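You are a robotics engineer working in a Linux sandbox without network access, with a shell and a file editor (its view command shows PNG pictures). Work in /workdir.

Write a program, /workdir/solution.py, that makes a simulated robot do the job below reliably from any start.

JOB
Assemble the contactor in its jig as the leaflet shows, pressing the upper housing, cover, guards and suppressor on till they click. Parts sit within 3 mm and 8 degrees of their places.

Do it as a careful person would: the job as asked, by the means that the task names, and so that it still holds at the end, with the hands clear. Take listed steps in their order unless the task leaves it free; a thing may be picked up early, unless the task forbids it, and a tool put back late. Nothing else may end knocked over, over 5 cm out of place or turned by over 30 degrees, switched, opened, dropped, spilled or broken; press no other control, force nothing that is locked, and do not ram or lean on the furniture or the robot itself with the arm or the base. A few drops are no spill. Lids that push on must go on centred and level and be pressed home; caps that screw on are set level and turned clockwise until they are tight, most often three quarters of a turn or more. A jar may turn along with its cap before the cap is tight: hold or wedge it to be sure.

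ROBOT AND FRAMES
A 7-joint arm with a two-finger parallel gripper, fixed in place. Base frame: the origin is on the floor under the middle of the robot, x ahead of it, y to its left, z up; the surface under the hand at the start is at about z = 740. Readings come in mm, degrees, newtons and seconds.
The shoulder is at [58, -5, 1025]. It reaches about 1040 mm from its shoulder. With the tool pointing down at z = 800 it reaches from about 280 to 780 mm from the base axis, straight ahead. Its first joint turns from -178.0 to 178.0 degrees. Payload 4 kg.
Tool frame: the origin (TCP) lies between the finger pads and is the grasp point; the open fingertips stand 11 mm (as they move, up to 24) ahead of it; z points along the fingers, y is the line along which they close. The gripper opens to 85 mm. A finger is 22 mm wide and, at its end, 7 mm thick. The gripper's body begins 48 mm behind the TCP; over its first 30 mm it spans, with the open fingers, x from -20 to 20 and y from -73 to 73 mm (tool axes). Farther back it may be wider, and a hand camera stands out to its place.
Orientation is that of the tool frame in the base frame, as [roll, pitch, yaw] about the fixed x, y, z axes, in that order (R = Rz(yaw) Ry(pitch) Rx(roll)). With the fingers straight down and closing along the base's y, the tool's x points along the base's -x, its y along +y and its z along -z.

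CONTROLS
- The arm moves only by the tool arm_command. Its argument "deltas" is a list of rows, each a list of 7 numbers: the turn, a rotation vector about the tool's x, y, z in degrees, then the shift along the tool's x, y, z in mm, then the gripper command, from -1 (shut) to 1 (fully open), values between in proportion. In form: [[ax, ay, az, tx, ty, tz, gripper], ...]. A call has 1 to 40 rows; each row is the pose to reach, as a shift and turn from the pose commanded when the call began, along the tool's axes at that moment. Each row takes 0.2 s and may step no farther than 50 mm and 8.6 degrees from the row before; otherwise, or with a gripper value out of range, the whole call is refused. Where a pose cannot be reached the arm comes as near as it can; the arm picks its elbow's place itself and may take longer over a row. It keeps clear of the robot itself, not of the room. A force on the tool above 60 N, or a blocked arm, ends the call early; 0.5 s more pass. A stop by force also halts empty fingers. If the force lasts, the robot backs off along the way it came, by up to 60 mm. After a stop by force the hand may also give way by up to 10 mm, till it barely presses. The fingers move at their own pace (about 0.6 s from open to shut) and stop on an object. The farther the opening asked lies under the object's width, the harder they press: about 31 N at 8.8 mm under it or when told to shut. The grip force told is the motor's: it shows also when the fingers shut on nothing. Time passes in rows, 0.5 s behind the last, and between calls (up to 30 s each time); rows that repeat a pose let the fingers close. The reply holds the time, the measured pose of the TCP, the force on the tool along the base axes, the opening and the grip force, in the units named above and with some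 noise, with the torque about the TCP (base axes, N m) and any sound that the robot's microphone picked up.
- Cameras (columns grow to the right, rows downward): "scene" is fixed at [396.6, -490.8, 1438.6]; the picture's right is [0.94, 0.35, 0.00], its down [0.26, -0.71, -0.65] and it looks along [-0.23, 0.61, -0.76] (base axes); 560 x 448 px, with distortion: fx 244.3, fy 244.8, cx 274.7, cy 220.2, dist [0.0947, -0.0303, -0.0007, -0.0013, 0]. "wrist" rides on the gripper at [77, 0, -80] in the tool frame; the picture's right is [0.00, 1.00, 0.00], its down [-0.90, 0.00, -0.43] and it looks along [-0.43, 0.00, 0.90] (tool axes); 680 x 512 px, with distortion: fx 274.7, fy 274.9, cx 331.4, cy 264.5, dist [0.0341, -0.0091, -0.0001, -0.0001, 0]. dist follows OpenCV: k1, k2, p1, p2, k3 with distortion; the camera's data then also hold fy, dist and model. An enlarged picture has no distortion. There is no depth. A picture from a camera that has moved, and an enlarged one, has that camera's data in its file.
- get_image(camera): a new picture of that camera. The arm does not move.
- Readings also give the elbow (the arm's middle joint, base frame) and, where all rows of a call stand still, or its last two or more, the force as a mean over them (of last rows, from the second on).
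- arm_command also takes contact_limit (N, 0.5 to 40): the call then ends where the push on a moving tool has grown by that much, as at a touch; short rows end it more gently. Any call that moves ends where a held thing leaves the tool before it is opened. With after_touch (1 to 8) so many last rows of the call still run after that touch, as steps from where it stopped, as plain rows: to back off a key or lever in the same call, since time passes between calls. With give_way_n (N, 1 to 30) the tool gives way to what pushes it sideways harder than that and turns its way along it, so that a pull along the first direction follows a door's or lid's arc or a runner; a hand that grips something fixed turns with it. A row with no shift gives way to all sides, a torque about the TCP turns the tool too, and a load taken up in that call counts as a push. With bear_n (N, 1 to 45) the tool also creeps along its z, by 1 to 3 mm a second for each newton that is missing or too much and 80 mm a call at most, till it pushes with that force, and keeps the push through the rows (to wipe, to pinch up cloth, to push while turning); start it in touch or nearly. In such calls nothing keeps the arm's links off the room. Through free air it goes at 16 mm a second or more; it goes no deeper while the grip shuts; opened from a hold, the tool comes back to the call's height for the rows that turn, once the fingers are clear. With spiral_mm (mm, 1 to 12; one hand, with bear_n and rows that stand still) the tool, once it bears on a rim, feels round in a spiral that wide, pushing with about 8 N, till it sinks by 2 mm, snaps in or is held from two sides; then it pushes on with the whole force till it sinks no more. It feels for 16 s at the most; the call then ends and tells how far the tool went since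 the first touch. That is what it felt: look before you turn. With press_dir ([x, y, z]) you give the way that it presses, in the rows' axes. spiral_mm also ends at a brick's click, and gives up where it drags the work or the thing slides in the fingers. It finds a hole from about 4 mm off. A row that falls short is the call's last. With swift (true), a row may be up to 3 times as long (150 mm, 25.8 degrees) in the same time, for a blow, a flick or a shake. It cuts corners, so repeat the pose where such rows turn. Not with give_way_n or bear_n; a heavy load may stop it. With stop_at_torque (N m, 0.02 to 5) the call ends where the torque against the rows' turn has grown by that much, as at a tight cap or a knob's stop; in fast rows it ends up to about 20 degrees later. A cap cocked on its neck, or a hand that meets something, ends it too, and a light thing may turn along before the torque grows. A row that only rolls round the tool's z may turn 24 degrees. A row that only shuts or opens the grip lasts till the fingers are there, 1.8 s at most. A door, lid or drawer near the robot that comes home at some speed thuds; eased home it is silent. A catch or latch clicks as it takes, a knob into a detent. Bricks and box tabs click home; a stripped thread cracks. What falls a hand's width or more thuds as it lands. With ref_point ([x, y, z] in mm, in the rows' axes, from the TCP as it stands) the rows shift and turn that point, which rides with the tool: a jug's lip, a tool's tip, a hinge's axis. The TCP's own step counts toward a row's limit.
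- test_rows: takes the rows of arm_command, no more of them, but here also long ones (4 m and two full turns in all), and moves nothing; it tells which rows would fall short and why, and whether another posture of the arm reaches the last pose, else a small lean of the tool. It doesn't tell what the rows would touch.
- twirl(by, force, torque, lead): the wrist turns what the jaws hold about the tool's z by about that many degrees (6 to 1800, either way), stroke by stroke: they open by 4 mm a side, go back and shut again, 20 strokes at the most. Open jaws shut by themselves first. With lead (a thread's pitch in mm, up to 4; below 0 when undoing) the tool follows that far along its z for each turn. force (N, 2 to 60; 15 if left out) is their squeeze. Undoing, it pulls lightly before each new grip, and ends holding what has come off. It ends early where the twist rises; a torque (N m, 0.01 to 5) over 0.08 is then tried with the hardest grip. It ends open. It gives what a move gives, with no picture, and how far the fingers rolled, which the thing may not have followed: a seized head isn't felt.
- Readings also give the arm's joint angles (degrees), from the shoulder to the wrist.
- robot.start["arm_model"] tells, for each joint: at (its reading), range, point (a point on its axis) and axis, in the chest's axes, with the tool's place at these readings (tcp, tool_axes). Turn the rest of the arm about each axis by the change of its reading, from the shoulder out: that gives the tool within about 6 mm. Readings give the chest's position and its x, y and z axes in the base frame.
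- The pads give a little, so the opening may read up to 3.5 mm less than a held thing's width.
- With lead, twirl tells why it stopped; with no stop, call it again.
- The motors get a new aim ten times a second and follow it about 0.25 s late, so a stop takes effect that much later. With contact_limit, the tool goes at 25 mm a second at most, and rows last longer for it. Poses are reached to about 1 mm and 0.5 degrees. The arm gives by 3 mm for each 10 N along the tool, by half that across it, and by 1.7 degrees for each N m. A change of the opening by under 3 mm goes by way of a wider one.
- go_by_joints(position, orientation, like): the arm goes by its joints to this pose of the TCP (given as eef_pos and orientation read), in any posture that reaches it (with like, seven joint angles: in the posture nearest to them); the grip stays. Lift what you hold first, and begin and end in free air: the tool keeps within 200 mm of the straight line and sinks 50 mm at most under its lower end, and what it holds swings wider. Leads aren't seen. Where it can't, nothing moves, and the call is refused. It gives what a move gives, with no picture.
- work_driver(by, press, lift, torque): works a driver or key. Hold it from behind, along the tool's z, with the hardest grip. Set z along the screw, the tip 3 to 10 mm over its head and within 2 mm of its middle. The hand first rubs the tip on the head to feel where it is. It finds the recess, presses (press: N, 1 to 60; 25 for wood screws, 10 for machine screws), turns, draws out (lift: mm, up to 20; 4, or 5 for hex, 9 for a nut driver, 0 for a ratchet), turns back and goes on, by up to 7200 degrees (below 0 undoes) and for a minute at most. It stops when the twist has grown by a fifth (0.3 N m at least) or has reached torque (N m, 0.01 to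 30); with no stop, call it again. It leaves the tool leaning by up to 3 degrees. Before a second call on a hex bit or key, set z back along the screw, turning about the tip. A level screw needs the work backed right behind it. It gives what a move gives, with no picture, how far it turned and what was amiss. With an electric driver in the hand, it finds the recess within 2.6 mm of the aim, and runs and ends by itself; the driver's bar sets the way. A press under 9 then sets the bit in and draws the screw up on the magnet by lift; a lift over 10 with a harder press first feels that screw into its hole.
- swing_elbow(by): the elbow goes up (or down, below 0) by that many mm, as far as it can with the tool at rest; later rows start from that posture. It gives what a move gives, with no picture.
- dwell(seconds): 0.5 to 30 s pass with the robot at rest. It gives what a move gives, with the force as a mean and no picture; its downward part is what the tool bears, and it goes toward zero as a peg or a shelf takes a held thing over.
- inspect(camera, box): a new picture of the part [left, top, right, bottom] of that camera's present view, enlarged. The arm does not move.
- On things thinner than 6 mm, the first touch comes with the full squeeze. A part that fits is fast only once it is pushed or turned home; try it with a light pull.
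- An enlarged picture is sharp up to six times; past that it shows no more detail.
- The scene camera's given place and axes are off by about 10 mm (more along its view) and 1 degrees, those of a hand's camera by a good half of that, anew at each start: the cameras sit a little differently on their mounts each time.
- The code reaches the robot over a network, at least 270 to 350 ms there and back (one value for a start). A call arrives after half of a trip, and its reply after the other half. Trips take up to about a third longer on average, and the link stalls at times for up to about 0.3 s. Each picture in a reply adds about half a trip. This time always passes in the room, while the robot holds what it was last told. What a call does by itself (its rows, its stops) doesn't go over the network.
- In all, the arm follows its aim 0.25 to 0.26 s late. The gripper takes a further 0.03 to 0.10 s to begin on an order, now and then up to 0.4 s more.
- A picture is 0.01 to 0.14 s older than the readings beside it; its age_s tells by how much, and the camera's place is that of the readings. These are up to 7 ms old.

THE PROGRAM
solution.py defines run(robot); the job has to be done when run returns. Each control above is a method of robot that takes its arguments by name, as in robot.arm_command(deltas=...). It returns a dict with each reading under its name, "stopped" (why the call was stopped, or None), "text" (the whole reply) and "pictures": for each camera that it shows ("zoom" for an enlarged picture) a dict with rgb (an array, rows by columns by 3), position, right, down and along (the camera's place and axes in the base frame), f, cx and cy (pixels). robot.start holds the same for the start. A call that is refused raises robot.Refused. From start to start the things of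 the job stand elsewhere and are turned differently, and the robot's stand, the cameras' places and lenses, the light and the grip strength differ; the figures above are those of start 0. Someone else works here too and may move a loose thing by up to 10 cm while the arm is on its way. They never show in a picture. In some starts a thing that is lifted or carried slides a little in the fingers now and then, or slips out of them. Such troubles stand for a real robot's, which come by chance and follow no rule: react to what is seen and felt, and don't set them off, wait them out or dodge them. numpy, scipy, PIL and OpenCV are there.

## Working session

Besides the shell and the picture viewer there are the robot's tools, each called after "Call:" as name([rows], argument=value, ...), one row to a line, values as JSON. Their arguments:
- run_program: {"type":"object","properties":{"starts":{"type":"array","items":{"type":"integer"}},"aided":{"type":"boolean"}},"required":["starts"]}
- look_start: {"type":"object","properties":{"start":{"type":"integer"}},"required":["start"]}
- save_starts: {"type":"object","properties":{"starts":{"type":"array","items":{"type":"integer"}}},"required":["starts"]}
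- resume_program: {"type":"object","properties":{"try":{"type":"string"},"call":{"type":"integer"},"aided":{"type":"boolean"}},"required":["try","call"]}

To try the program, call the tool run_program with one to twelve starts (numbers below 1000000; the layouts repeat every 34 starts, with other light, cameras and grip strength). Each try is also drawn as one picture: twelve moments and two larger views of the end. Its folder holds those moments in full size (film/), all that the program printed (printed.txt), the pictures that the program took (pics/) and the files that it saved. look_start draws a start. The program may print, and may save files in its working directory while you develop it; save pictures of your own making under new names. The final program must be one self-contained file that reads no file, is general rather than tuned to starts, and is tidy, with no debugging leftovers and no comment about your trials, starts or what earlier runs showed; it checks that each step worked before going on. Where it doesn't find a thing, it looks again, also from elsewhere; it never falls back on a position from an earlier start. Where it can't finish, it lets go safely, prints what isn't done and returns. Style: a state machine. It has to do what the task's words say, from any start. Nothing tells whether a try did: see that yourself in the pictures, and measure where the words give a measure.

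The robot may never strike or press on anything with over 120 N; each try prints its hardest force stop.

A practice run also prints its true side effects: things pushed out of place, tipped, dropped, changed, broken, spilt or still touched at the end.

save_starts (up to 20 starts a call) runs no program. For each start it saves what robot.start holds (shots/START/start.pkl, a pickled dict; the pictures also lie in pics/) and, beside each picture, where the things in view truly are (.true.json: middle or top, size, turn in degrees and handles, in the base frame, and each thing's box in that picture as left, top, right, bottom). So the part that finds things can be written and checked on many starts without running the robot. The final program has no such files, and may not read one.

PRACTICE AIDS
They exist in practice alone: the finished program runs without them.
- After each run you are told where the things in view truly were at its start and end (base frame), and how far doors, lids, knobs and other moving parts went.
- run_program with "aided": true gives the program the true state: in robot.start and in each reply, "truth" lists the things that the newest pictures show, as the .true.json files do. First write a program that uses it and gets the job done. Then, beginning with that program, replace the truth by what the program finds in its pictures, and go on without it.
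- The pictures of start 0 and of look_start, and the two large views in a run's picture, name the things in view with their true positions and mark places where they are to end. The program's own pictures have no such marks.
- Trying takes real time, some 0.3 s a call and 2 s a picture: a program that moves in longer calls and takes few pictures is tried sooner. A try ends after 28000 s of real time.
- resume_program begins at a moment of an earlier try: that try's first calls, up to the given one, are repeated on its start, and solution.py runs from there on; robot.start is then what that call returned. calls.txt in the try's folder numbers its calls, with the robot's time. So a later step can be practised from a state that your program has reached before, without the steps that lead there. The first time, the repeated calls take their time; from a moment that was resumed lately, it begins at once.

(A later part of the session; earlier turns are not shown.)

```bash
cd /workdir && ls && ls runs | tail -12 && wc -l src/*.py && cat src/7_job.py
```

```text
dev
pics
runs
shots
solution.py
src
start0
029_start49
030_start71
030_start72
030_start74
030_start76
030_start77
030_start79
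031_start20
031_start21
031_start22
031_start23
032_start23
   82 src/1_head.py
  279 src/2_shapes.py
  461 src/3_vision.py
  193 src/4_bench.py
  413 src/5_plan.py
  118 src/6_arm.py
  430 src/7_job.py
 1976 total


# ---------------------------------------------------------------- the state machine

State = enum.Enum('State', 'FIND_JIG CALIBRATE SURVEY CHOOSE MEASURE STUDY SEEK DRAG PICK PUT_DOWN AIM INSERT '
                           'WITHDRAW PRESS RELEASE CHECK RECOVER FINISH GIVE_UP DONE')


class Stopped(Exception):
    """The arm did not get where it was sent, or the part left the hand on the way."""


class Exhausted(Exception):
    """A step has been tried as often as makes sense."""


WIDE_BOX = (60, 60, 620, 380)
# Views of the jig for calibration: distance, yaw, pitch and the angle off the picture's middle.
CALIBRATION = ((230, 0, 0, 25), (230, -80, 0, 5), (230, -150, 0, 5), (330, -90, 20, 0), (230, 0, 25, 0),
               (230, 80, 0, 5), (230, 150, 0, 5))
IN_HAND = (3, 0.3, 3, 0.6, 10, 0.6)     # how far a held part may have slid, in the tool's axes
UNMOVED = (0.6, 0.3, 0.05, 0.6, 3, 0.6)
HOVER_HEIGHT = 60           # of the fingertips above the table, where a part is measured before it is taken
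MOST = {'look': 40, 'search': 12, 'plan': 14, 'pick': 12, 'insertion': 8, 'stop': 12}       # tries for one part


class Job:
    """Each state is a method that does its work and returns the state that follows."""

    def __init__(self, robot):
        self.arm = Arm(robot)
        self.eye = Eye(robot, self.arm)
        self.jig = self.bench = self.planner = self.thing = self.plan = None
        self.held = None        # the held part's pose in the tool's frame
        self.last_place = None  # where the part was last known to be
        self.spot = None        # the next place to study, and how far round it
        self.tries = collections.Counter()
        self.tried = []         # grasps of the present step that failed, or were to right a fallen part
        self.surveys = 0
        self.reason = ''

    def run(self):
        state = State.FIND_JIG
        while state is not State.DONE:
            state = self.advance(state)

    def advance(self, state):
        try:
            return getattr(self, state.name.lower())()
        except (Stopped, self.arm.robot.Refused):
            return State.DONE if state in (State.FINISH, State.GIVE_UP) else State.RECOVER
        except Exhausted as error:
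            self.reason = str(error)
            return State.GIVE_UP

    def count(self, sort):
        """Count one more try of a sort for the present step, and tell how many there have been."""
        self.tries[sort] += 1
        if self.tries[sort] > MOST[sort]:
            raise Exhausted(f'no success after {MOST[sort]} tries ({sort})')
        return self.tries[sort]

    def travel(self, goal, opening=None):
        """Carry the hand, and what it holds, over everything to a pose."""
        arm, bench = self.arm, self.bench
        if self.held is None:
            arm.opening = arm.opening if opening is None else opening
            boxes = hand_boxes(min(arm.opening, arm.width), max(arm.opening, arm.width))
        else:
            corners = around(self.thing.kind.shape, self.held)
            corners[:, 1] = np.abs(corners[:, 1])
            boxes = np.r_[hand_boxes(arm.width, arm.width), [[corners.min(0) * (1, 0, 1), corners.max(0)]]]
        way = route(arm.tool, goal, Obstacles(bench.bodies(), bench.level), boxes,
                    *((bench.level + HOVER_HEIGHT - 2, 35) if self.held is None else (bench.floor(), 20)))
        if not arm.go(way) or (self.held is not None and not self.holds()):
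            raise Stopped

    def vantage(self, place, distance, yaw, pitch, aside):
        """The free pose within reach that is nearest to the given one for looking at a place."""
        obstacles = Obstacles(self.bench.bodies(), self.bench.level)
        azimuth = heading(place - SHOULDER)
        changes = itertools.product((1, 1.25, 1.6), (0, 0.5, 1), range(-40, 61, 5))
        for farther, turn, slant in sorted(changes, key=lambda c: 80 * c[0] + 20 * c[1] + abs(c[2])):
            T = self.eye.vantage(place, farther * distance, yaw + turn * wrap(azimuth - yaw), pitch + slant, aside)
            if reachable(T, 15) and obstacles.clearance(T, hand_boxes(0, WIDEST), 15) >= 15:
                return T
        raise Stopped

    def overlook(self, place, distance):
        """A picture of the table round a place, from as nearly above it as the arm reaches."""
        self.travel(self.vantage(place, distance, heading(self.bench.jig[:, 1]), 9.5, 16), WIDEST)
        return self.eye.picture((161, 57, 501, 313))

    def find_jig(self):
        self.count('search')
        for yaw in (0, 25, -25, 50, -50):
            T = pose(rz=yaw) @ tool_pose((560, 0, 1080), 0, 20)
            self.arm.go_by_joints(T)
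            self.arm.grip(WIDEST)
            self.jig = find_jig(self.eye.picture(WIDE_BOX))
            if self.jig is not None:
                self.bench = Bench(self.jig)
                return State.CALIBRATE
        raise Exhausted('the jig was not found')

    def calibrate(self):
        arm, eye, shots = self.arm, self.eye, []
        azimuth, jig = heading(self.jig[:3, 3] - SHOULDER), self.jig
        for distance, yaw, pitch, aside in CALIBRATION:
            self.travel(eye.vantage(jig[:3, 3] + 10 * UP, distance, azimuth + yaw, pitch, aside))
            view = eye.look(around(JIG, jig, 12))
            shots.append((arm.tool, view))
        found = calibrate(shots, eye.mount, jig)
        found = found and calibrate(shots, *found[:2])
        if not found or found[2] > 0.8:
            return State.FIND_JIG
        eye.mount, self.bench = found[0], Bench(found[1])
        self.tries.clear()
        self.travel(tool_pose(np.r_[apply(found[1], (0, -70, 0))[:2], 1080], azimuth, 20))
        self.bench.find_leaflet(eye.picture(WIDE_BOX))
        return State.SURVEY

    def survey(self):
        """Look over the whole work area; each time from other places."""
        bench, shift = self.bench, (self.surveys % 3) * np.array([-45, -35, 0])
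        places = [apply(bench.jig, shift + (x * way, y, 0)) for y, way in ((160, 1), (-35, -1), (-230, 1))
                  for x in (-250, 0, 250)]
        views = [self.overlook(place, 330) for place in places]
        self.surveys += 1
        bench.measure_leaflet(views[:3])
        bench.find_racks(views)
        bench.sighted = []
        bench.read(views)
        self.last_place = bench.jig[:3, 3]
        return State.CHOOSE

    def choose(self):
        """Decide which part to take next, or where to look for one that is missing."""
        bench = self.bench
        if len(bench.seated) == len(STEPS):
            return State.FINISH
        kind, self.planner = bench.step.kind, Planner(bench, self.tried)
        things = bench.loose(kind)
        if len(things) < bench.needed(kind):
            return self.search()
        things = [thing for thing in things if bench.on_assembly(thing)] or things
        upright = [thing for thing in things if thing.upright and things[-1].score > LIKELY]
        plans = [(self.planner.plan(thing, only_direct=True), thing) for thing in upright]
        self.plan, self.thing = min((pair for pair in plans if pair[0]), key=lambda pair: pair[0].cost,
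                                    default=(None, things[-1]))
        if self.thing.score > LIKELY:
            self.last_place = self.thing.middle
        # One picture can mislead about the turns of a spring, and about a part that has fallen.
        return State.MEASURE if self.plan and not (kind.shape.see_through or self.tries['pick']) else self.look_again()

    def look_again(self):
        self.spot = self.thing.middle, 0.4 * self.thing.kind.shape.radius + 10
        return State.STUDY

    def search(self):
        """Widen the search for a missing part: round its last place, on things there, on the assembly, everywhere."""
        bench, (lap, stage) = self.bench, divmod(self.count('search') - 1, 4)
        place = np.r_[self.last_place[:2], bench.level + 18] if stage == 1 else np.r_[bench.jig[:2, 3], bench.top() + 4]
        self.thing, self.spot = None, (place, 25 if lap % 2 else 50)
        return (State.SEEK, State.STUDY, State.STUDY, State.SURVEY)[stage]

    def seek(self):
        """Look round the place where a part was last known to be."""
        view = self.overlook(np.r_[self.last_place[:2], self.bench.level], 380)
        self.bench.doubt(view)
        self.bench.read([view])
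        return State.CHOOSE

    def hover(self):
        """Where the hand waits before it comes straight at the part."""
        tool = self.thing.pose @ self.plan.grasp.tool
        tip = apply(tool, (0, 0, fingertip(self.plan.opening)))[2]
        top = around(*self.thing.body)[:, 2].max()
        return backed(tool, min(max(self.bench.level + HOVER_HEIGHT - tip, top + 22 - tip) / -tool[2, 2], 70))

    def measure(self):
        """From just above the part, see that it still lies as it did, and exactly where."""
        bench, thing = self.bench, self.thing
        self.count('look')
        self.travel(self.hover(), self.plan.opening)
        view = self.eye.look(around(*thing.body, 10))
        bench.forget(thing)
        turned = [twisted(thing.pose, np.radians([0, 0, 0, 0, 0, a]), thing.middle) for a in (-8, 0, 8)]
        self.thing = match([view], thing.kind, turned, 7, bench.known())
        upturned = match([view], thing.kind, [self.thing.pose @ thing.kind.flip], 4, bench.known())
        bench.add([self.thing])
        if self.thing.score < FAINT:
            return self.search()
        sure = self.thing.score > max(CLEAR, upturned.score)
        self.plan = sure and self.planner.plan(self.thing, self.plan, only_direct=True)
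        return State.PICK if self.plan else self.look_again()

    def study(self):
        """Look at a place from three sides, and work out what lies there and how."""
        bench, (place, within), kind, views = self.bench, self.spot, self.bench.step.kind, []
        self.count('look')
        room = place + (kind.shape.radius + within) * np.r_[np.eye(3), -np.eye(3)] * (1, 1, 0.5)
        for turn, aside in ((0, 25), (-80, 5), (80, 5)):
            self.travel(self.vantage(place, 200, heading(place - SHOULDER) + turn, 0, aside), WIDEST)
            views.append(self.eye.look(room))
        bench.forget(self.thing)
        found = (self.arm.clicked or not bench.step.click) and bench.see_seated(views, bench.seat())
        if found:
            return self.next_step(found)
        found = bench.identify(views, place, within)
        if found.score < LIKELY:
            return State.CHOOSE
        found.score = max(found.score, CLEAR + 0.01)
        bench.sighted = [thing for thing in bench.sighted if not thing.overlaps(found)]
        bench.add([found])
        if found.kind is not kind:
            return State.CHOOSE
        self.thing, self.plan = found, self.planner.plan(found)
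        if self.count('plan') % 2 and not self.plan:
            self.plan = self.planner.extraction(found)
        return State.PICK if self.plan else State.DRAG

    def drag(self):
        """Draw a part that the fingers cannot get round into the open, with their tips on top of it."""
        arm, dragging = self.arm, self.planner.dragging(self.thing)
        if dragging:
            tool, shift = dragging
            self.travel(backed(tool, STANDOFF), 0)
            if arm.glide(backed(tool, 14), 4) and not arm.glide(backed(tool, -8), 2):
                arm.bear(4, 3, shift, give_way_n=6)
            arm.glide(backed(arm.tool, 25))
        return self.look_again()

    def pick(self):
        arm, thing, grasp = self.arm, self.thing, self.plan.grasp
        self.count('pick')
        tool, hover = thing.pose @ grasp.tool, self.hover()
        above = min(around(thing.kind.shape, inv(grasp.tool))[:, 2].min() - fingertip(self.plan.opening) - 3, -5)
        twins = [twin @ grasp.tool for twin in thing.kind.twins]
        self.travel(hover, self.plan.opening)
        if arm.glide(backed(tool, -above), 4) and arm.settle(backed(tool, -above), 0.7) and arm.glide(tool, 4):
            before = arm.tool
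            arm.grip(0)
            if self.holds() and -4 < arm.width - grasp.width < 1.5:
                self.held = gripped(inv(before) @ thing.pose, inv(grasp.tool))
                self.bench.forget(thing)
                self.tries['search'] = 0
                self.tried += twins if thing.kind.rest_of(thing.pose)[0] else []
                if not arm.glide(shifted(arm.tool, 20 * UP)):
                    raise Stopped
                return State.AIM if self.plan.final else State.PUT_DOWN
            arm.grip(self.plan.opening)
        self.tried += twins
        arm.glide(hover)
        return self.look_again()

    def holds(self):
        return abs(self.arm.width - self.plan.grasp.width) < min(5, self.plan.grasp.width / 2)

    def see_held(self, view):
        """Measure how the part lies in the hand; tell whether it shows there, and whether it has slid."""
        kind, tool = self.thing.kind, self.arm.tool
        expected = tool @ self.held
        T = fit([view], kind.shape, expected, UNMOVED, tool[:3, :3], reach=2)
        unmoved = Thing(kind, T, grade([view], kind.shape, T))
        moved = polish([view], kind, expected, IN_HAND, [], grade, tool[:3, :3])
        found = moved if moved.score > unmoved.score + 0.05 else unmoved
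        self.held = inv(tool) @ found.pose
        return found.score > LIKELY, found is moved

    def set_aside(self):
        self.plan = self.planner.setting_aside(self.plan, self.thing, self.held)
        return State.PUT_DOWN

    def put_down(self):
        """Lower the part on to the table until it touches, and let go."""
        arm, tool = self.arm, self.plan.goal @ inv(self.held)
        self.travel(shifted(tool, 20 * UP))
        if arm.glide(shifted(tool, 8 * UP), 2):
            arm.glide(shifted(tool, -4 * UP), 2)
        arm.relax()
        self.thing.pose, self.held = arm.tool @ self.held, None
        arm.grip(min(self.plan.grasp.width + 20, WIDEST))
        arm.glide(backed(arm.tool, 35))
        self.bench.add([self.thing])
        self.last_place = self.thing.middle
        return self.look_again()

    def seat(self):
        """Where the part in hand goes, turned as planned."""
        return self.bench.seat() @ inv(self.planner.seats[0]) @ self.plan.goal

    def over_seat(self, height):
        """The tool's pose with the held part so high above its seat."""
        return shifted(self.seat() @ inv(self.held), height * UP)

    def height(self):
        """How far the held part is above its seat."""
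        return (self.arm.tool @ self.held)[2, 3] - self.bench.seat()[2, 3]

    def aim(self):
        """Hold the part over the assembly and measure both in one picture."""
        arm, bench, shape = self.arm, self.bench, self.thing.kind.shape
        self.travel(self.over_seat(bench.top() + 10 - bench.seat()[2, 3]))
        view = self.eye.look(np.r_[around(shape, arm.tool @ self.held, 4), around(shape, bench.seat(), 6)])
        seen, has_slid = self.see_held(view)
        bench.measure_host(view, [(shape, arm.tool @ self.held)])
        plan = self.planner.amended(self.plan, self.held) if has_slid else self.plan
        if not plan or (not seen and self.tries['pick'] < 3):
            return self.set_aside()
        self.plan = plan
        return State.INSERT

    def home(self):
        return self.height() < self.plan.gap + 1.6

    def insert(self):
        """Lower the part into its seat, and feel for the seat if it stops on a rim."""
        arm, step = self.arm, self.bench.step
        self.count('insertion')
        arm.clicked = False
        arm.settle(self.over_seat(self.height()), 0.8)
        if arm.glide(self.over_seat(step.entry + 2.5), 4):
            arm.settle(self.over_seat(step.entry + 2))
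            arm.glide(shifted(arm.tool, ((self.plan.gap or -1.5) - self.height()) * UP), 5)
        if not self.home() and not self.plan.gap:
            arm.bear(10, 8)
        if not self.home() and not (step.click and self.height() < 3.5):
            arm.bear(8, 2, spiral_mm=2.5)
        if step.click and self.height() < 3.5:
            return State.PRESS
        return State.RELEASE if self.home() else State.WITHDRAW

    def withdraw(self):
        """Lift a part that did not go in, and aim again; every other time, take it afresh."""
        arm = self.arm
        arm.relax()
        if not arm.glide(shifted(arm.tool, (self.bench.top() + 8 - (arm.tool @ self.held)[2, 3]) * UP)):
            raise Stopped
        return State.AIM if self.tries['insertion'] % 2 else self.set_aside()

    def press(self):
        """Press harder and harder until the part clicks; if none is heard, try it with a light pull."""
        arm = self.arm
        for force in (10, 20, 32, 45):
            if not arm.clicked:
                arm.bear(force)
        if not arm.clicked:
            arm.relax()
            pressed = arm.tool
            if arm.glide(shifted(pressed, 6 * UP), 3):
                return State.WITHDRAW
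            arm.glide(pressed, 8)
        return State.RELEASE

    def release(self):
        """Let go, and draw the fingers out without taking anything along."""
        arm = self.arm
        arm.relax()
        self.thing.pose, self.held, start = arm.tool @ self.held, None, arm.tool
        tip = apply(arm.tool, (0, 0, fingertip(arm.width)))[2]
        clear = (max(self.bench.top(), around(*self.thing.body)[:, 2].max()) + 12 - tip) * UP
        for play, limit in ((RELEASE, 2.5), (RELEASE - 2.5, 2.5), (RELEASE + 4, 2.5), (RELEASE, 15)):
            arm.grip(self.plan.grasp.width + play)
            arm.rest()
            arm.relax()
            if arm.glide(shifted(arm.tool, clear), limit):
                return State.CHECK
            arm.glide(start, 10)
        raise Stopped

    def check(self):
        """See that the part sits in its seat, if need be from several sides."""
        arm, bench, kind = self.arm, self.bench, self.thing.kind
        seat, yaw = self.seat(), yaw_of(arm.tool)
        arm.opening = WIDEST
        arm.go(between(arm.tool, shifted(arm.tool, 25 * UP)))
        for turn in (0, 90, -90):
            if turn:
                self.travel(self.vantage(apply(seat, kind.shape.middle), 170, yaw + turn, 0, 0))
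            found = bench.see_seated([self.eye.look(around(kind.shape, seat, 6))], seat)
            if found:
                return self.next_step(found)
        self.last_place = self.thing.middle
        return self.look_again()

    def next_step(self, seated):
        self.bench.seated.append(seated)
        self.tries.clear()
        self.tried.clear()
        self.arm.clicked = False
        return State.CHOOSE

    def recover(self):
        """After a stop on the way: see whether the part is still held, get clear and start afresh."""
        arm = self.arm
        self.count('stop')
        arm.rest(1)
        if self.held is not None and not self.holds():
            self.last_place, self.held = apply(arm.tool, (0, 0, 20)), None
            return self.search()
        high = shifted(arm.tool, max(0, TABLE + 240 - arm.tool[2, 3]) * UP)
        arm.go(list(itertools.takewhile(reachable, between(arm.tool, high, 20))))
        arm.go_by_joints(pose(rz=heading(arm.tool[:, 3])) @ tool_pose((520, 0, TABLE + 290), 0))
        if self.held is not None:
            return State.AIM if self.plan.final else State.PUT_DOWN
        return State.CHOOSE if self.surveys else State.FIND_JIG

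    def park(self):
        self.travel(tool_pose(np.r_[apply(self.bench.jig, (0, -120, 0))[:2], 1020], 0))

    def finish(self):
        print('The contactor is assembled.')
        self.park()
        return State.DONE

    def give_up(self):
        """Tell what is not done, set down what the hand holds and get out of the way."""
        left = collections.Counter(step.kind.name for step in STEPS[len(self.bench.seated) if self.bench else 0:])
        print(f'Stopped: {self.reason}. Not put in:', ', '.join(f'{n} x {name}' for name, n in left.items()))
        if self.held is not None:
            self.set_aside()
            self.put_down()
        if self.bench:
            self.park()
        return State.DONE


def run(robot):
    Job(robot).run()
```

```bash
cd /workdir && cat dev/off.py && ls runs/031_start23 && cat runs/031_start23/printed.txt | tail -30 && sed -n '600,700p' runs/031_start23/calls.txt
```

```text
# offline look at a run of the final build
from lib import *
import json
class Run:
    def __init__(s,run):
        s.d=f'/workdir/runs/{run}/pics/'; s.ns=sorted(int(os.path.basename(f).split('_')[0]) for f in glob.glob(s.d+'*_zoom.png'))
        s.mount=MOUNT0; s.cast=None; v=s.view(s.ns[0]); jig=find_jig(v)
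        shots=[(s.view(n).tool,s.view(n)) for n in s.ns[1:8]]
        f=calibrate(shots,MOUNT0,jig); f=calibrate(shots,*f[:2]); s.mount,s.jig,s.res=f
    def view(s,n,width=85):
        j=json.load(open(s.d+'%03d_zoom.json'%n)); rgb=np.ascontiguousarray(cv2.imread(s.d+'%03d_zoom.png'%n)[...,::-1])
        C=np.eye(4); C[:3]=np.transpose([j[k] for k in ('right','down','along','position')]); C[:3,:3]=Rotation.from_matrix(C[:3,:3]).as_matrix()
        tool=C@inv(MOUNT0)
        if s.cast is None: s.cast=cast_of(rgb)
        v=View(dict(rgb=rgb,f=j['f'],cx=j['cx'],cy=j['cy']),tool@s.mount,s.cast,fingers(tool,width)); v.tool=tool; return v
    def j(s,T): 
        T=inv(s.jig)@T; return '%s r%s'%(T[:3,3],Rotation.from_matrix(T[:3,:3]).as_euler('xyz',degrees=True).round(1))
calls.txt
film
film.png
pics
printed.txt
solution.py
The contactor is assembled.
600 1561.0 s arm_command
601 1562.4 s arm_command
602 1564.9 s arm_command
603 1566.7 s arm_command
604 1568.3 s arm_command
605 1572.3 s arm_command
606 1575.0 s arm_command
607 1576.8 s arm_command
608 1578.1 s arm_command
609 1580.0 s arm_command
610 1584.1 s arm_command
611 1585.5 s dwell
612 1585.8 s inspect
613 1589.4 s arm_command
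614 1590.8 s dwell
615 1591.2 s inspect
616 1596.4 s arm_command
617 1597.8 s arm_command
618 1599.2 s dwell
619 1599.5 s inspect
620 1606.7 s arm_command
621 1611.8 s arm_command
622 1614.5 s arm_command
623 1616.3 s arm_command
624 1618.1 s arm_command
625 1623.0 s arm_command
626 1624.4 s dwell
627 1624.7 s inspect
628 1627.8 s arm_command
629 1630.4 s arm_command
630 1638.1 s arm_command
631 1640.2 s arm_command
632 1642.0 s arm_command
633 1643.8 s arm_command
634 1645.7 s arm_command
635 1648.2 s arm_command
636 1649.5 s arm_command
637 1651.0 s arm_command
638 1652.3 s arm_command
639 1653.6 s dwell
640 1661.1 s arm_command
641 1662.2 s arm_command
642 1663.5 s dwell
643 1663.9 s inspect
644 1669.7 s arm_command
645 1671.0 s dwell
646 1671.3 s inspect
647 1673.7 s arm_command
648 1678.8 s arm_command
649 1681.4 s arm_command
650 1683.2 s arm_command
651 1684.9 s arm_command
652 1689.5 s arm_command
653 1690.9 s dwell
654 1691.3 s inspect
655 1693.3 s arm_command
656 1695.6 s arm_command
657 1697.8 s arm_command
658 1699.2 s arm_command
659 1700.6 s dwell
660 1704.2 s arm_command
661 1705.8 s arm_command
662 1707.1 s dwell
663 1707.5 s inspect
664 1711.1 s arm_command
```

```bash
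cd /workdir && cat src/6_arm.py && cat src/4_bench.py
```

```text
# ---------------------------------------------------------------- the arm and its camera

SIDEWAYS_GIVE = 0.15        # mm for each newton


class Arm:
    """Moves the tool through poses in the base frame and keeps the last readings."""

    def __init__(self, robot):
        self.robot, self.opening, self.clicked = robot, robot.start['gripper_width'], False
        self._note(robot.start)

    def _note(self, reply):
        self.tool = pose(reply['eef_pos'], *reply['orientation'])
        self.width = reply['gripper_width']
        self.force = np.array(reply.get('mean force', reply['wrist_force']))
        self.stopped = reply.get('stopped')
        heard = ' '.join(line for line in reply.get('text', '').splitlines() if line.startswith('heard'))
        self.clicked = self.clicked or 'snap' in heard or 'click' in heard

    def rest(self, seconds=0.5):
        self._note(self.robot.dwell(seconds=seconds))

    def go(self, poses, **options):
        """Pass through the poses; False if the arm was stopped on the way or fell short."""
        while poses:
            steps = [inv(self.tool) @ T for T in poses[:40]]
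            rows = [[*turn_between(np.eye(4), T), *T[:3, 3], min(self.opening / 42.5 - 1, 1)] for T in steps]
            rows = list(itertools.takewhile(lambda row: norm(row[:3]) < 150, rows))
            self._note(self.robot.arm_command(deltas=np.round(rows, 3).tolist(), **options))
            last, poses = poses[len(rows) - 1], poses[len(rows):]
            if self.stopped or (not options and (norm(last[:3, 3] - self.tool[:3, 3]) > 9
                                                 or norm(turn_between(last, self.tool)) > 3)):
                return False
            if poses:
                poses = between(self.tool, poses[0], 48, 8.3) + poses[1:]
        return True

    def go_by_joints(self, T):
        """Go to a pose in the usual posture, with the elbow up."""
        like = [heading(wrist_of(T)), 25, 0, 90, 0, 65, twist_of(T)]
        angles = Rotation.from_matrix(T[:3, :3]).as_euler('xyz', degrees=True)
        self._note(self.robot.go_by_joints(position=T[:3, 3].tolist(), orientation=angles.tolist(), like=like))

    def grip(self, opening):
        self.opening = opening
        self.go([self.tool])

    def glide(self, goal, limit=None):
        """Go straight and steadily to a pose; with a limit, False if a push of that much stopped the tool."""
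        guard = {'contact_limit': limit} if limit else {}
        return self.go(between(self.tool, goal, 2 if limit else 12) + [goal] * 2, give_way_n=30, **guard)

    def settle(self, goal, within=0.4):
        """Go to a pose nearby, and correct until the tool stands over it as closely as it can."""
        for attempt in range(7):
            off = (inv(goal) @ self.tool)[:3, 3]
            square = norm(turn_between(goal, self.tool)) < 0.7
            if square and norm(off[:2]) < within + 0.05 * attempt and abs(off[2]) < 1.5:
                break
            if not self.glide(shifted(goal, goal[:3, :2] @ off[:2] * (0.3 if norm(off[:2]) < 1.5 else 0))):
                return False
        return True

    def bear(self, force, rows=5, shift=(0, 0, 0), **options):
        """Push straight down with a force, and keep pushing along a level shift."""
        way = between(self.tool, shifted(self.tool, shift), 2) if any(shift) else []
        self.go([self.tool] * rows + way, bear_n=force, press_dir=(-self.tool[2, :3]).tolist(), **options)

    def relax(self):
        """Ease off until the tool only just rests on what it touches."""
        for _ in range(3):
            if self.force[2] > 5:
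                self.bear(2, 8)
            elif norm(self.force[:2]) > 4:
                self.glide(shifted(self.tool, np.r_[SIDEWAYS_GIVE * self.force[:2], 0]))


class Eye:
    """The hand camera."""

    def __init__(self, robot, arm):
        self.robot, self.arm, self.lens = robot, arm, robot.start['pictures']['wrist']
        camera = np.eye(4)
        camera[:3] = np.transpose([self.lens[key] for key in ('right', 'down', 'along', 'position')])
        self.mount, self.cast = inv(arm.tool) @ camera, None

    def vantage(self, point, distance, yaw, pitch, aside):
        """The tool pose from which the camera sees a point so far off, and aside degrees above its middle."""
        T = tool_pose((0, 0, 0), yaw, pitch)
        return shifted(T, point - apply(T @ self.mount @ pose(rx=aside), (0, 0, distance)))

    def picture(self, box):
        """An enlarged picture of a part of the camera's view."""
        self.arm.rest()
        picture = self.robot.inspect(camera='wrist', box=[int(v) for v in box])['pictures']['zoom']
        if self.cast is None:
            table = np.percentile(picture['rgb'].reshape(-1, 3), 75, axis=0)
            self.cast = table / table[1]
        return View(picture, self.arm.tool @ self.mount, self.cast, fingers(self.arm.tool, self.arm.width))

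    def look(self, points):
        """An enlarged picture that just holds the points."""
        seen = apply(inv(self.arm.tool @ self.mount), points)
        uv = seen[:, :2] / np.maximum(seen[:, 2:], 20) * self.lens['f'] + (self.lens['cx'], self.lens['cy'])
        size = np.array(self.lens['rgb'].shape[1::-1])
        low, high = np.clip(uv.min(0), 0, size), np.clip(uv.max(0), 0, size)
        half = size / 2 * np.clip(((high - low) / size).max(), 1 / 6, 1)
        middle = np.clip((low + high) / 2, half, size - half)
        return self.picture([*middle - half, *middle + half])


def around(shape, T, margin=0.0):
    """The corners of a box that holds a body, with a level margin."""
    corners = apply(T, list(itertools.product(*shape.bounds.T)))
    return np.concatenate([corners + (x, y, 0) for x in (-margin, margin) for y in (-margin, margin)])


# ---------------------------------------------------------------- the bench and the order of work

@dataclass(frozen=True)
class Step:
    """One part to put in: the step whose part takes it (None: the jig) and its seat in that part's frame."""
    kind: Kind
    host: int | None
    seat: np.ndarray
    entry: float            # how far above the seat the part meets the first rim
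    click: bool = False


def step(name, host, xyz, entry, turn=0, click=False):
    return Step(KINDS[name], host, pose(xyz, rz=turn), entry, click)


STEPS = [step('lower housing', None, (0, 0, 10), 10), step('core', 0, (0, 0, 3), 43), step('coil', 1, (0, 0, 10), 20),
         step('spring', 2, (0, 0, 19), 4), step('carrier', 0, (0, 0, 38.5), 8),
         step('upper housing', 0, (0, 0, 36), 43, click=True),
         *(step('terminal', 5, (27 * side, y * side, 24), 6, 90 - 90 * side) for side in (1, -1) for y in POLES),
         *(step('bridge', 4, (0, y, 25), 8) for y in POLES),
         step('cover', 5, (0, 0, 30), 10, click=True),
         *(step('guard', 5, (35.5 * side, 0, 30), 11, click=True) for side in (1, -1)),
         step('suppressor', 15, (0, 0, 25), 5, click=True)]

WORK_AREA = np.array([[-480, -420], [396, 330]])        # in the jig's frame
SURVEY_ORDER = ('guard', 'suppressor', 'carrier', 'terminal', 'bridge', 'coil', 'upper housing', 'lower housing',
                'cover', 'core', 'spring')
CLEAR, LIKELY, FAINT = 0.62, 0.52, 0.38                 # scores of sightings
SEATED = (1.5, 1.5, 0.3, 0.5, 0.5, 3)                   # how far a part may stray from its seat


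def in_work_area(place):
    return np.all((place > WORK_AREA[0]) & (place < WORK_AREA[1]), -1)


class Bench:
    """What is known of the table: its fixtures, the loose parts and the parts that are in place."""

    def __init__(self, jig):
        self.jig, self.level = jig, jig[2, 3]
        self.fixtures = [(JIG, jig), (LEAFLET, jig @ pose((0, 185, 0)))]    # until it is seen, keep off the jig's back
        self.seated, self.sighted = [], []

    def find_leaflet(self, view):
        poses = [self.fixtures[-1][1] @ pose(rz=a) for a in range(-14, 15)]
        self.fixtures[-1] = LEAFLET, search(view, LEAFLET, poses, 120)[0][1]
        self.measure_leaflet([view])

    def measure_leaflet(self, views):
        self.fixtures[-1] = LEAFLET, fit(views, *self.fixtures[-1], reach=6)

    def find_racks(self, views):
        for rack in RACKS:
            if all(shape is not rack.shape for shape, _ in self.fixtures):
                found = best([match([view], rack, lying(rack, view.on_level(view.size / 2, self.level), self.level, 0),
                                    180, self.fixtures) for view in views])
                if found.score > CLEAR + 0.04 and self.possible(found):
                    self.fixtures.insert(1, found.body)

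    def needed(self, kind):
        return sum(step.kind is kind for step in STEPS[len(self.seated):])

    def loose(self, kind=None):
        """The likeliest sightings, as many of each kind as are still needed."""
        kinds = [kind] if kind else KINDS.values()
        return [t for kind in kinds for t in [t for t in self.sighted if t.kind is kind][:self.needed(kind)]]

    def missing(self, kind, score):
        """How many parts of a kind have no sighting with more than that score."""
        return self.needed(kind) - sum(thing.score > score for thing in self.loose(kind))

    def fixed(self):
        return self.fixtures + [thing.body for thing in self.seated]

    def bodies(self, but=None):
        return self.fixed() + [thing.body for thing in self.loose() if thing is not but]

    def known(self, score=CLEAR):
        return self.fixed() + [thing.body for thing in self.loose() if thing.score > score]

    def possible(self, thing):
        """Whether a sighting lies in the work area, above the table and not inside something that is fixed."""
        points, place = apply(thing.pose, thing.kind.bulk), apply(inv(self.jig), thing.middle)[:2]
        near = [(shape, T) for shape, T in self.fixed()
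                if norm(apply(T, shape.middle) - thing.middle) < shape.radius + thing.kind.shape.radius]
        sunk = any(shape.contains(apply(inv(T), points), -0.3).mean() > (0.1 if shape is JIG else 0.35)
                   for shape, T in near)        # other models leave out their pockets
        return not sunk and points[:, 2].min() > self.level - 4 and in_work_area(place)

    def on_assembly(self, thing):
        return np.all(np.abs(apply(inv(self.jig), thing.middle)[:2]) < (55, 40))

    def add(self, things):
        """Take in sightings; of two that claim the same room, the better one stays."""
        kept = []
        for thing in sorted(self.sighted + things, key=lambda thing: -thing.score):
            if thing.score > FAINT and not any(thing.overlaps(other) for other in kept):
                kept.append(thing)
        self.sighted = kept

    def forget(self, thing):
        self.sighted = [other for other in self.sighted if other is not thing]

    def doubt(self, view):
        """Drop the sightings that a new picture does not bear out."""
        for thing in [thing for thing in self.sighted if in_sight(view, thing)]:
            self.forget(thing)
            if merit([view], *thing.body, self.known()) > max(thing.score - 0.15, LIKELY):
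                self.add([thing])

    def read(self, views):
        """Look through pictures for the parts that are missing: upright ones first, then fallen ones."""
        areas = []
        for view in views:
            pixels = np.stack(np.meshgrid(*(np.arange(n) for n in view.size)), -1)
            place = apply(inv(self.jig), view.on_level(pixels, self.level))[..., :2]
            areas.append(in_work_area(place))
        for (upright, enough), by_colour in itertools.product(((True, CLEAR), (False, LIKELY)), (True, False)):
            for kind, (view, area) in itertools.product((KINDS[name] for name in SURVEY_ORDER), zip(views, areas)):
                if self.missing(kind, enough) and (kind.colour != PLAIN or not by_colour):
                    known, within = self.known(enough), 0.4 * kind.shape.radius + 6
                    free = area & (distance_from(view, known + view.hand) > 6)
                    found = [match([view], kind, lying(kind, place, self.level, rest), within, known)
                             for place in clues(view, kind, self.level, free, by_colour)
                             for rest in ([0] if upright else range(1, len(kind.rests)))]
                    self.add([thing for thing in found if self.possible(thing)])

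    def identify(self, views, place, within):
        """The best account of what lies near a place: a missing part in one of its rests, or the next one tilted."""
        kind, known, found = self.step.kind, self.known(), []
        if place[2] < self.level + 45:
            found = [match(views, other, lying(other, place, self.level, rest), within, known)
                     for other in KINDS.values() if other is kind or self.missing(other, CLEAR)
                     for rest in range(len(other.rests))]
        hints = [thing.pose for thing in found if thing.kind is kind]
        if norm(place[:2] - self.jig[:2, 3]) < 70:
            perched = lying(kind, place, self.top(), 0)
            hints += [search(view, kind.shape, perched, within, known, 1, (-5, 0, 5))[0][1] for view in views]
        found = best([Thing(kind, pose(place))] + [thing for thing in found if self.possible(thing)])
        tilted = [] if found.score > 0.72 else match_freely(views, kind, place, within, known, hints)
        return best([found] + [thing for thing in tilted
                               if self.possible(thing) and thing.score > max(found.score, LIKELY + 0.04) + 0.03])

    @property
    def step(self):
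        return STEPS[len(self.seated)]

    def host(self):
        return self.fixtures[0] if self.step.host is None else self.seated[self.step.host].body

    def seat(self):
        """Where the next part goes."""
        return self.host()[1] @ self.step.seat

    def see_seated(self, views, seat):
        """The next part as it sits in its seat; None if the pictures do not show it there."""
        kind = self.step.kind
        found, upturned = (polish(views, kind, T, SEATED, self.fixed(), grade, stride=1)
                           for T in (seat, seat @ kind.flip))
        sure = found.score > max(LIKELY, upturned.score - 0.12)
        return found if sure and norm(found.pose[:3, 3] - seat[:3, 3]) < 2.5 else None

    def measure_host(self, view, blockers):
        """Follow the part that is to take the next one, as it may have shifted within its play."""
        if self.step.host is not None:
            host = self.seated[self.step.host]
            blockers = blockers + [body for body in self.fixed() if body[1] is not host.pose]
            host.pose = fit([view], *host.body, (0.5, 0.5, 0.1, 0.1, 0.1, 0.6), blockers=blockers, reach=1.5)

    def top(self):
        """The height of the assembly."""
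        bodies = [self.fixtures[0]] + [thing.body for thing in self.seated]
        return max(apply(T, shape.bounds)[:, 2].max() for shape, T in bodies)

    def floor(self):
        """The height that is clear of every loose part, wherever it may have been moved."""
        heights = [step.kind.shape.bounds[1, 2] for step in STEPS[len(self.seated) + 1:]]
        return self.level + max(heights + [20]) + 9

    def clearings(self, thing):
        """The three roomiest places on the table that lie handy to the arm."""
        skins = np.concatenate([apply(T, shape.skin[::25])[:, :2] for shape, T in self.bodies(but=thing)])
        places = [apply(self.jig, (x, y, 0)) for x in range(-280, 281, 20) for y in range(-220, 101, 20)]
        merits = [min(np.linalg.norm(skins - p[:2], axis=1).min(), 80 + thing.kind.shape.radius)
                  - 0.25 * abs(norm(p[:2]) - 510) - 0.03 * norm(p - thing.middle) for p in places]
        chosen = []
        for i in np.argsort(merits)[::-1]:
            if all(norm(places[i] - other) > 90 for other in chosen):
                chosen.append(places[i])
        return chosen[:3]
```

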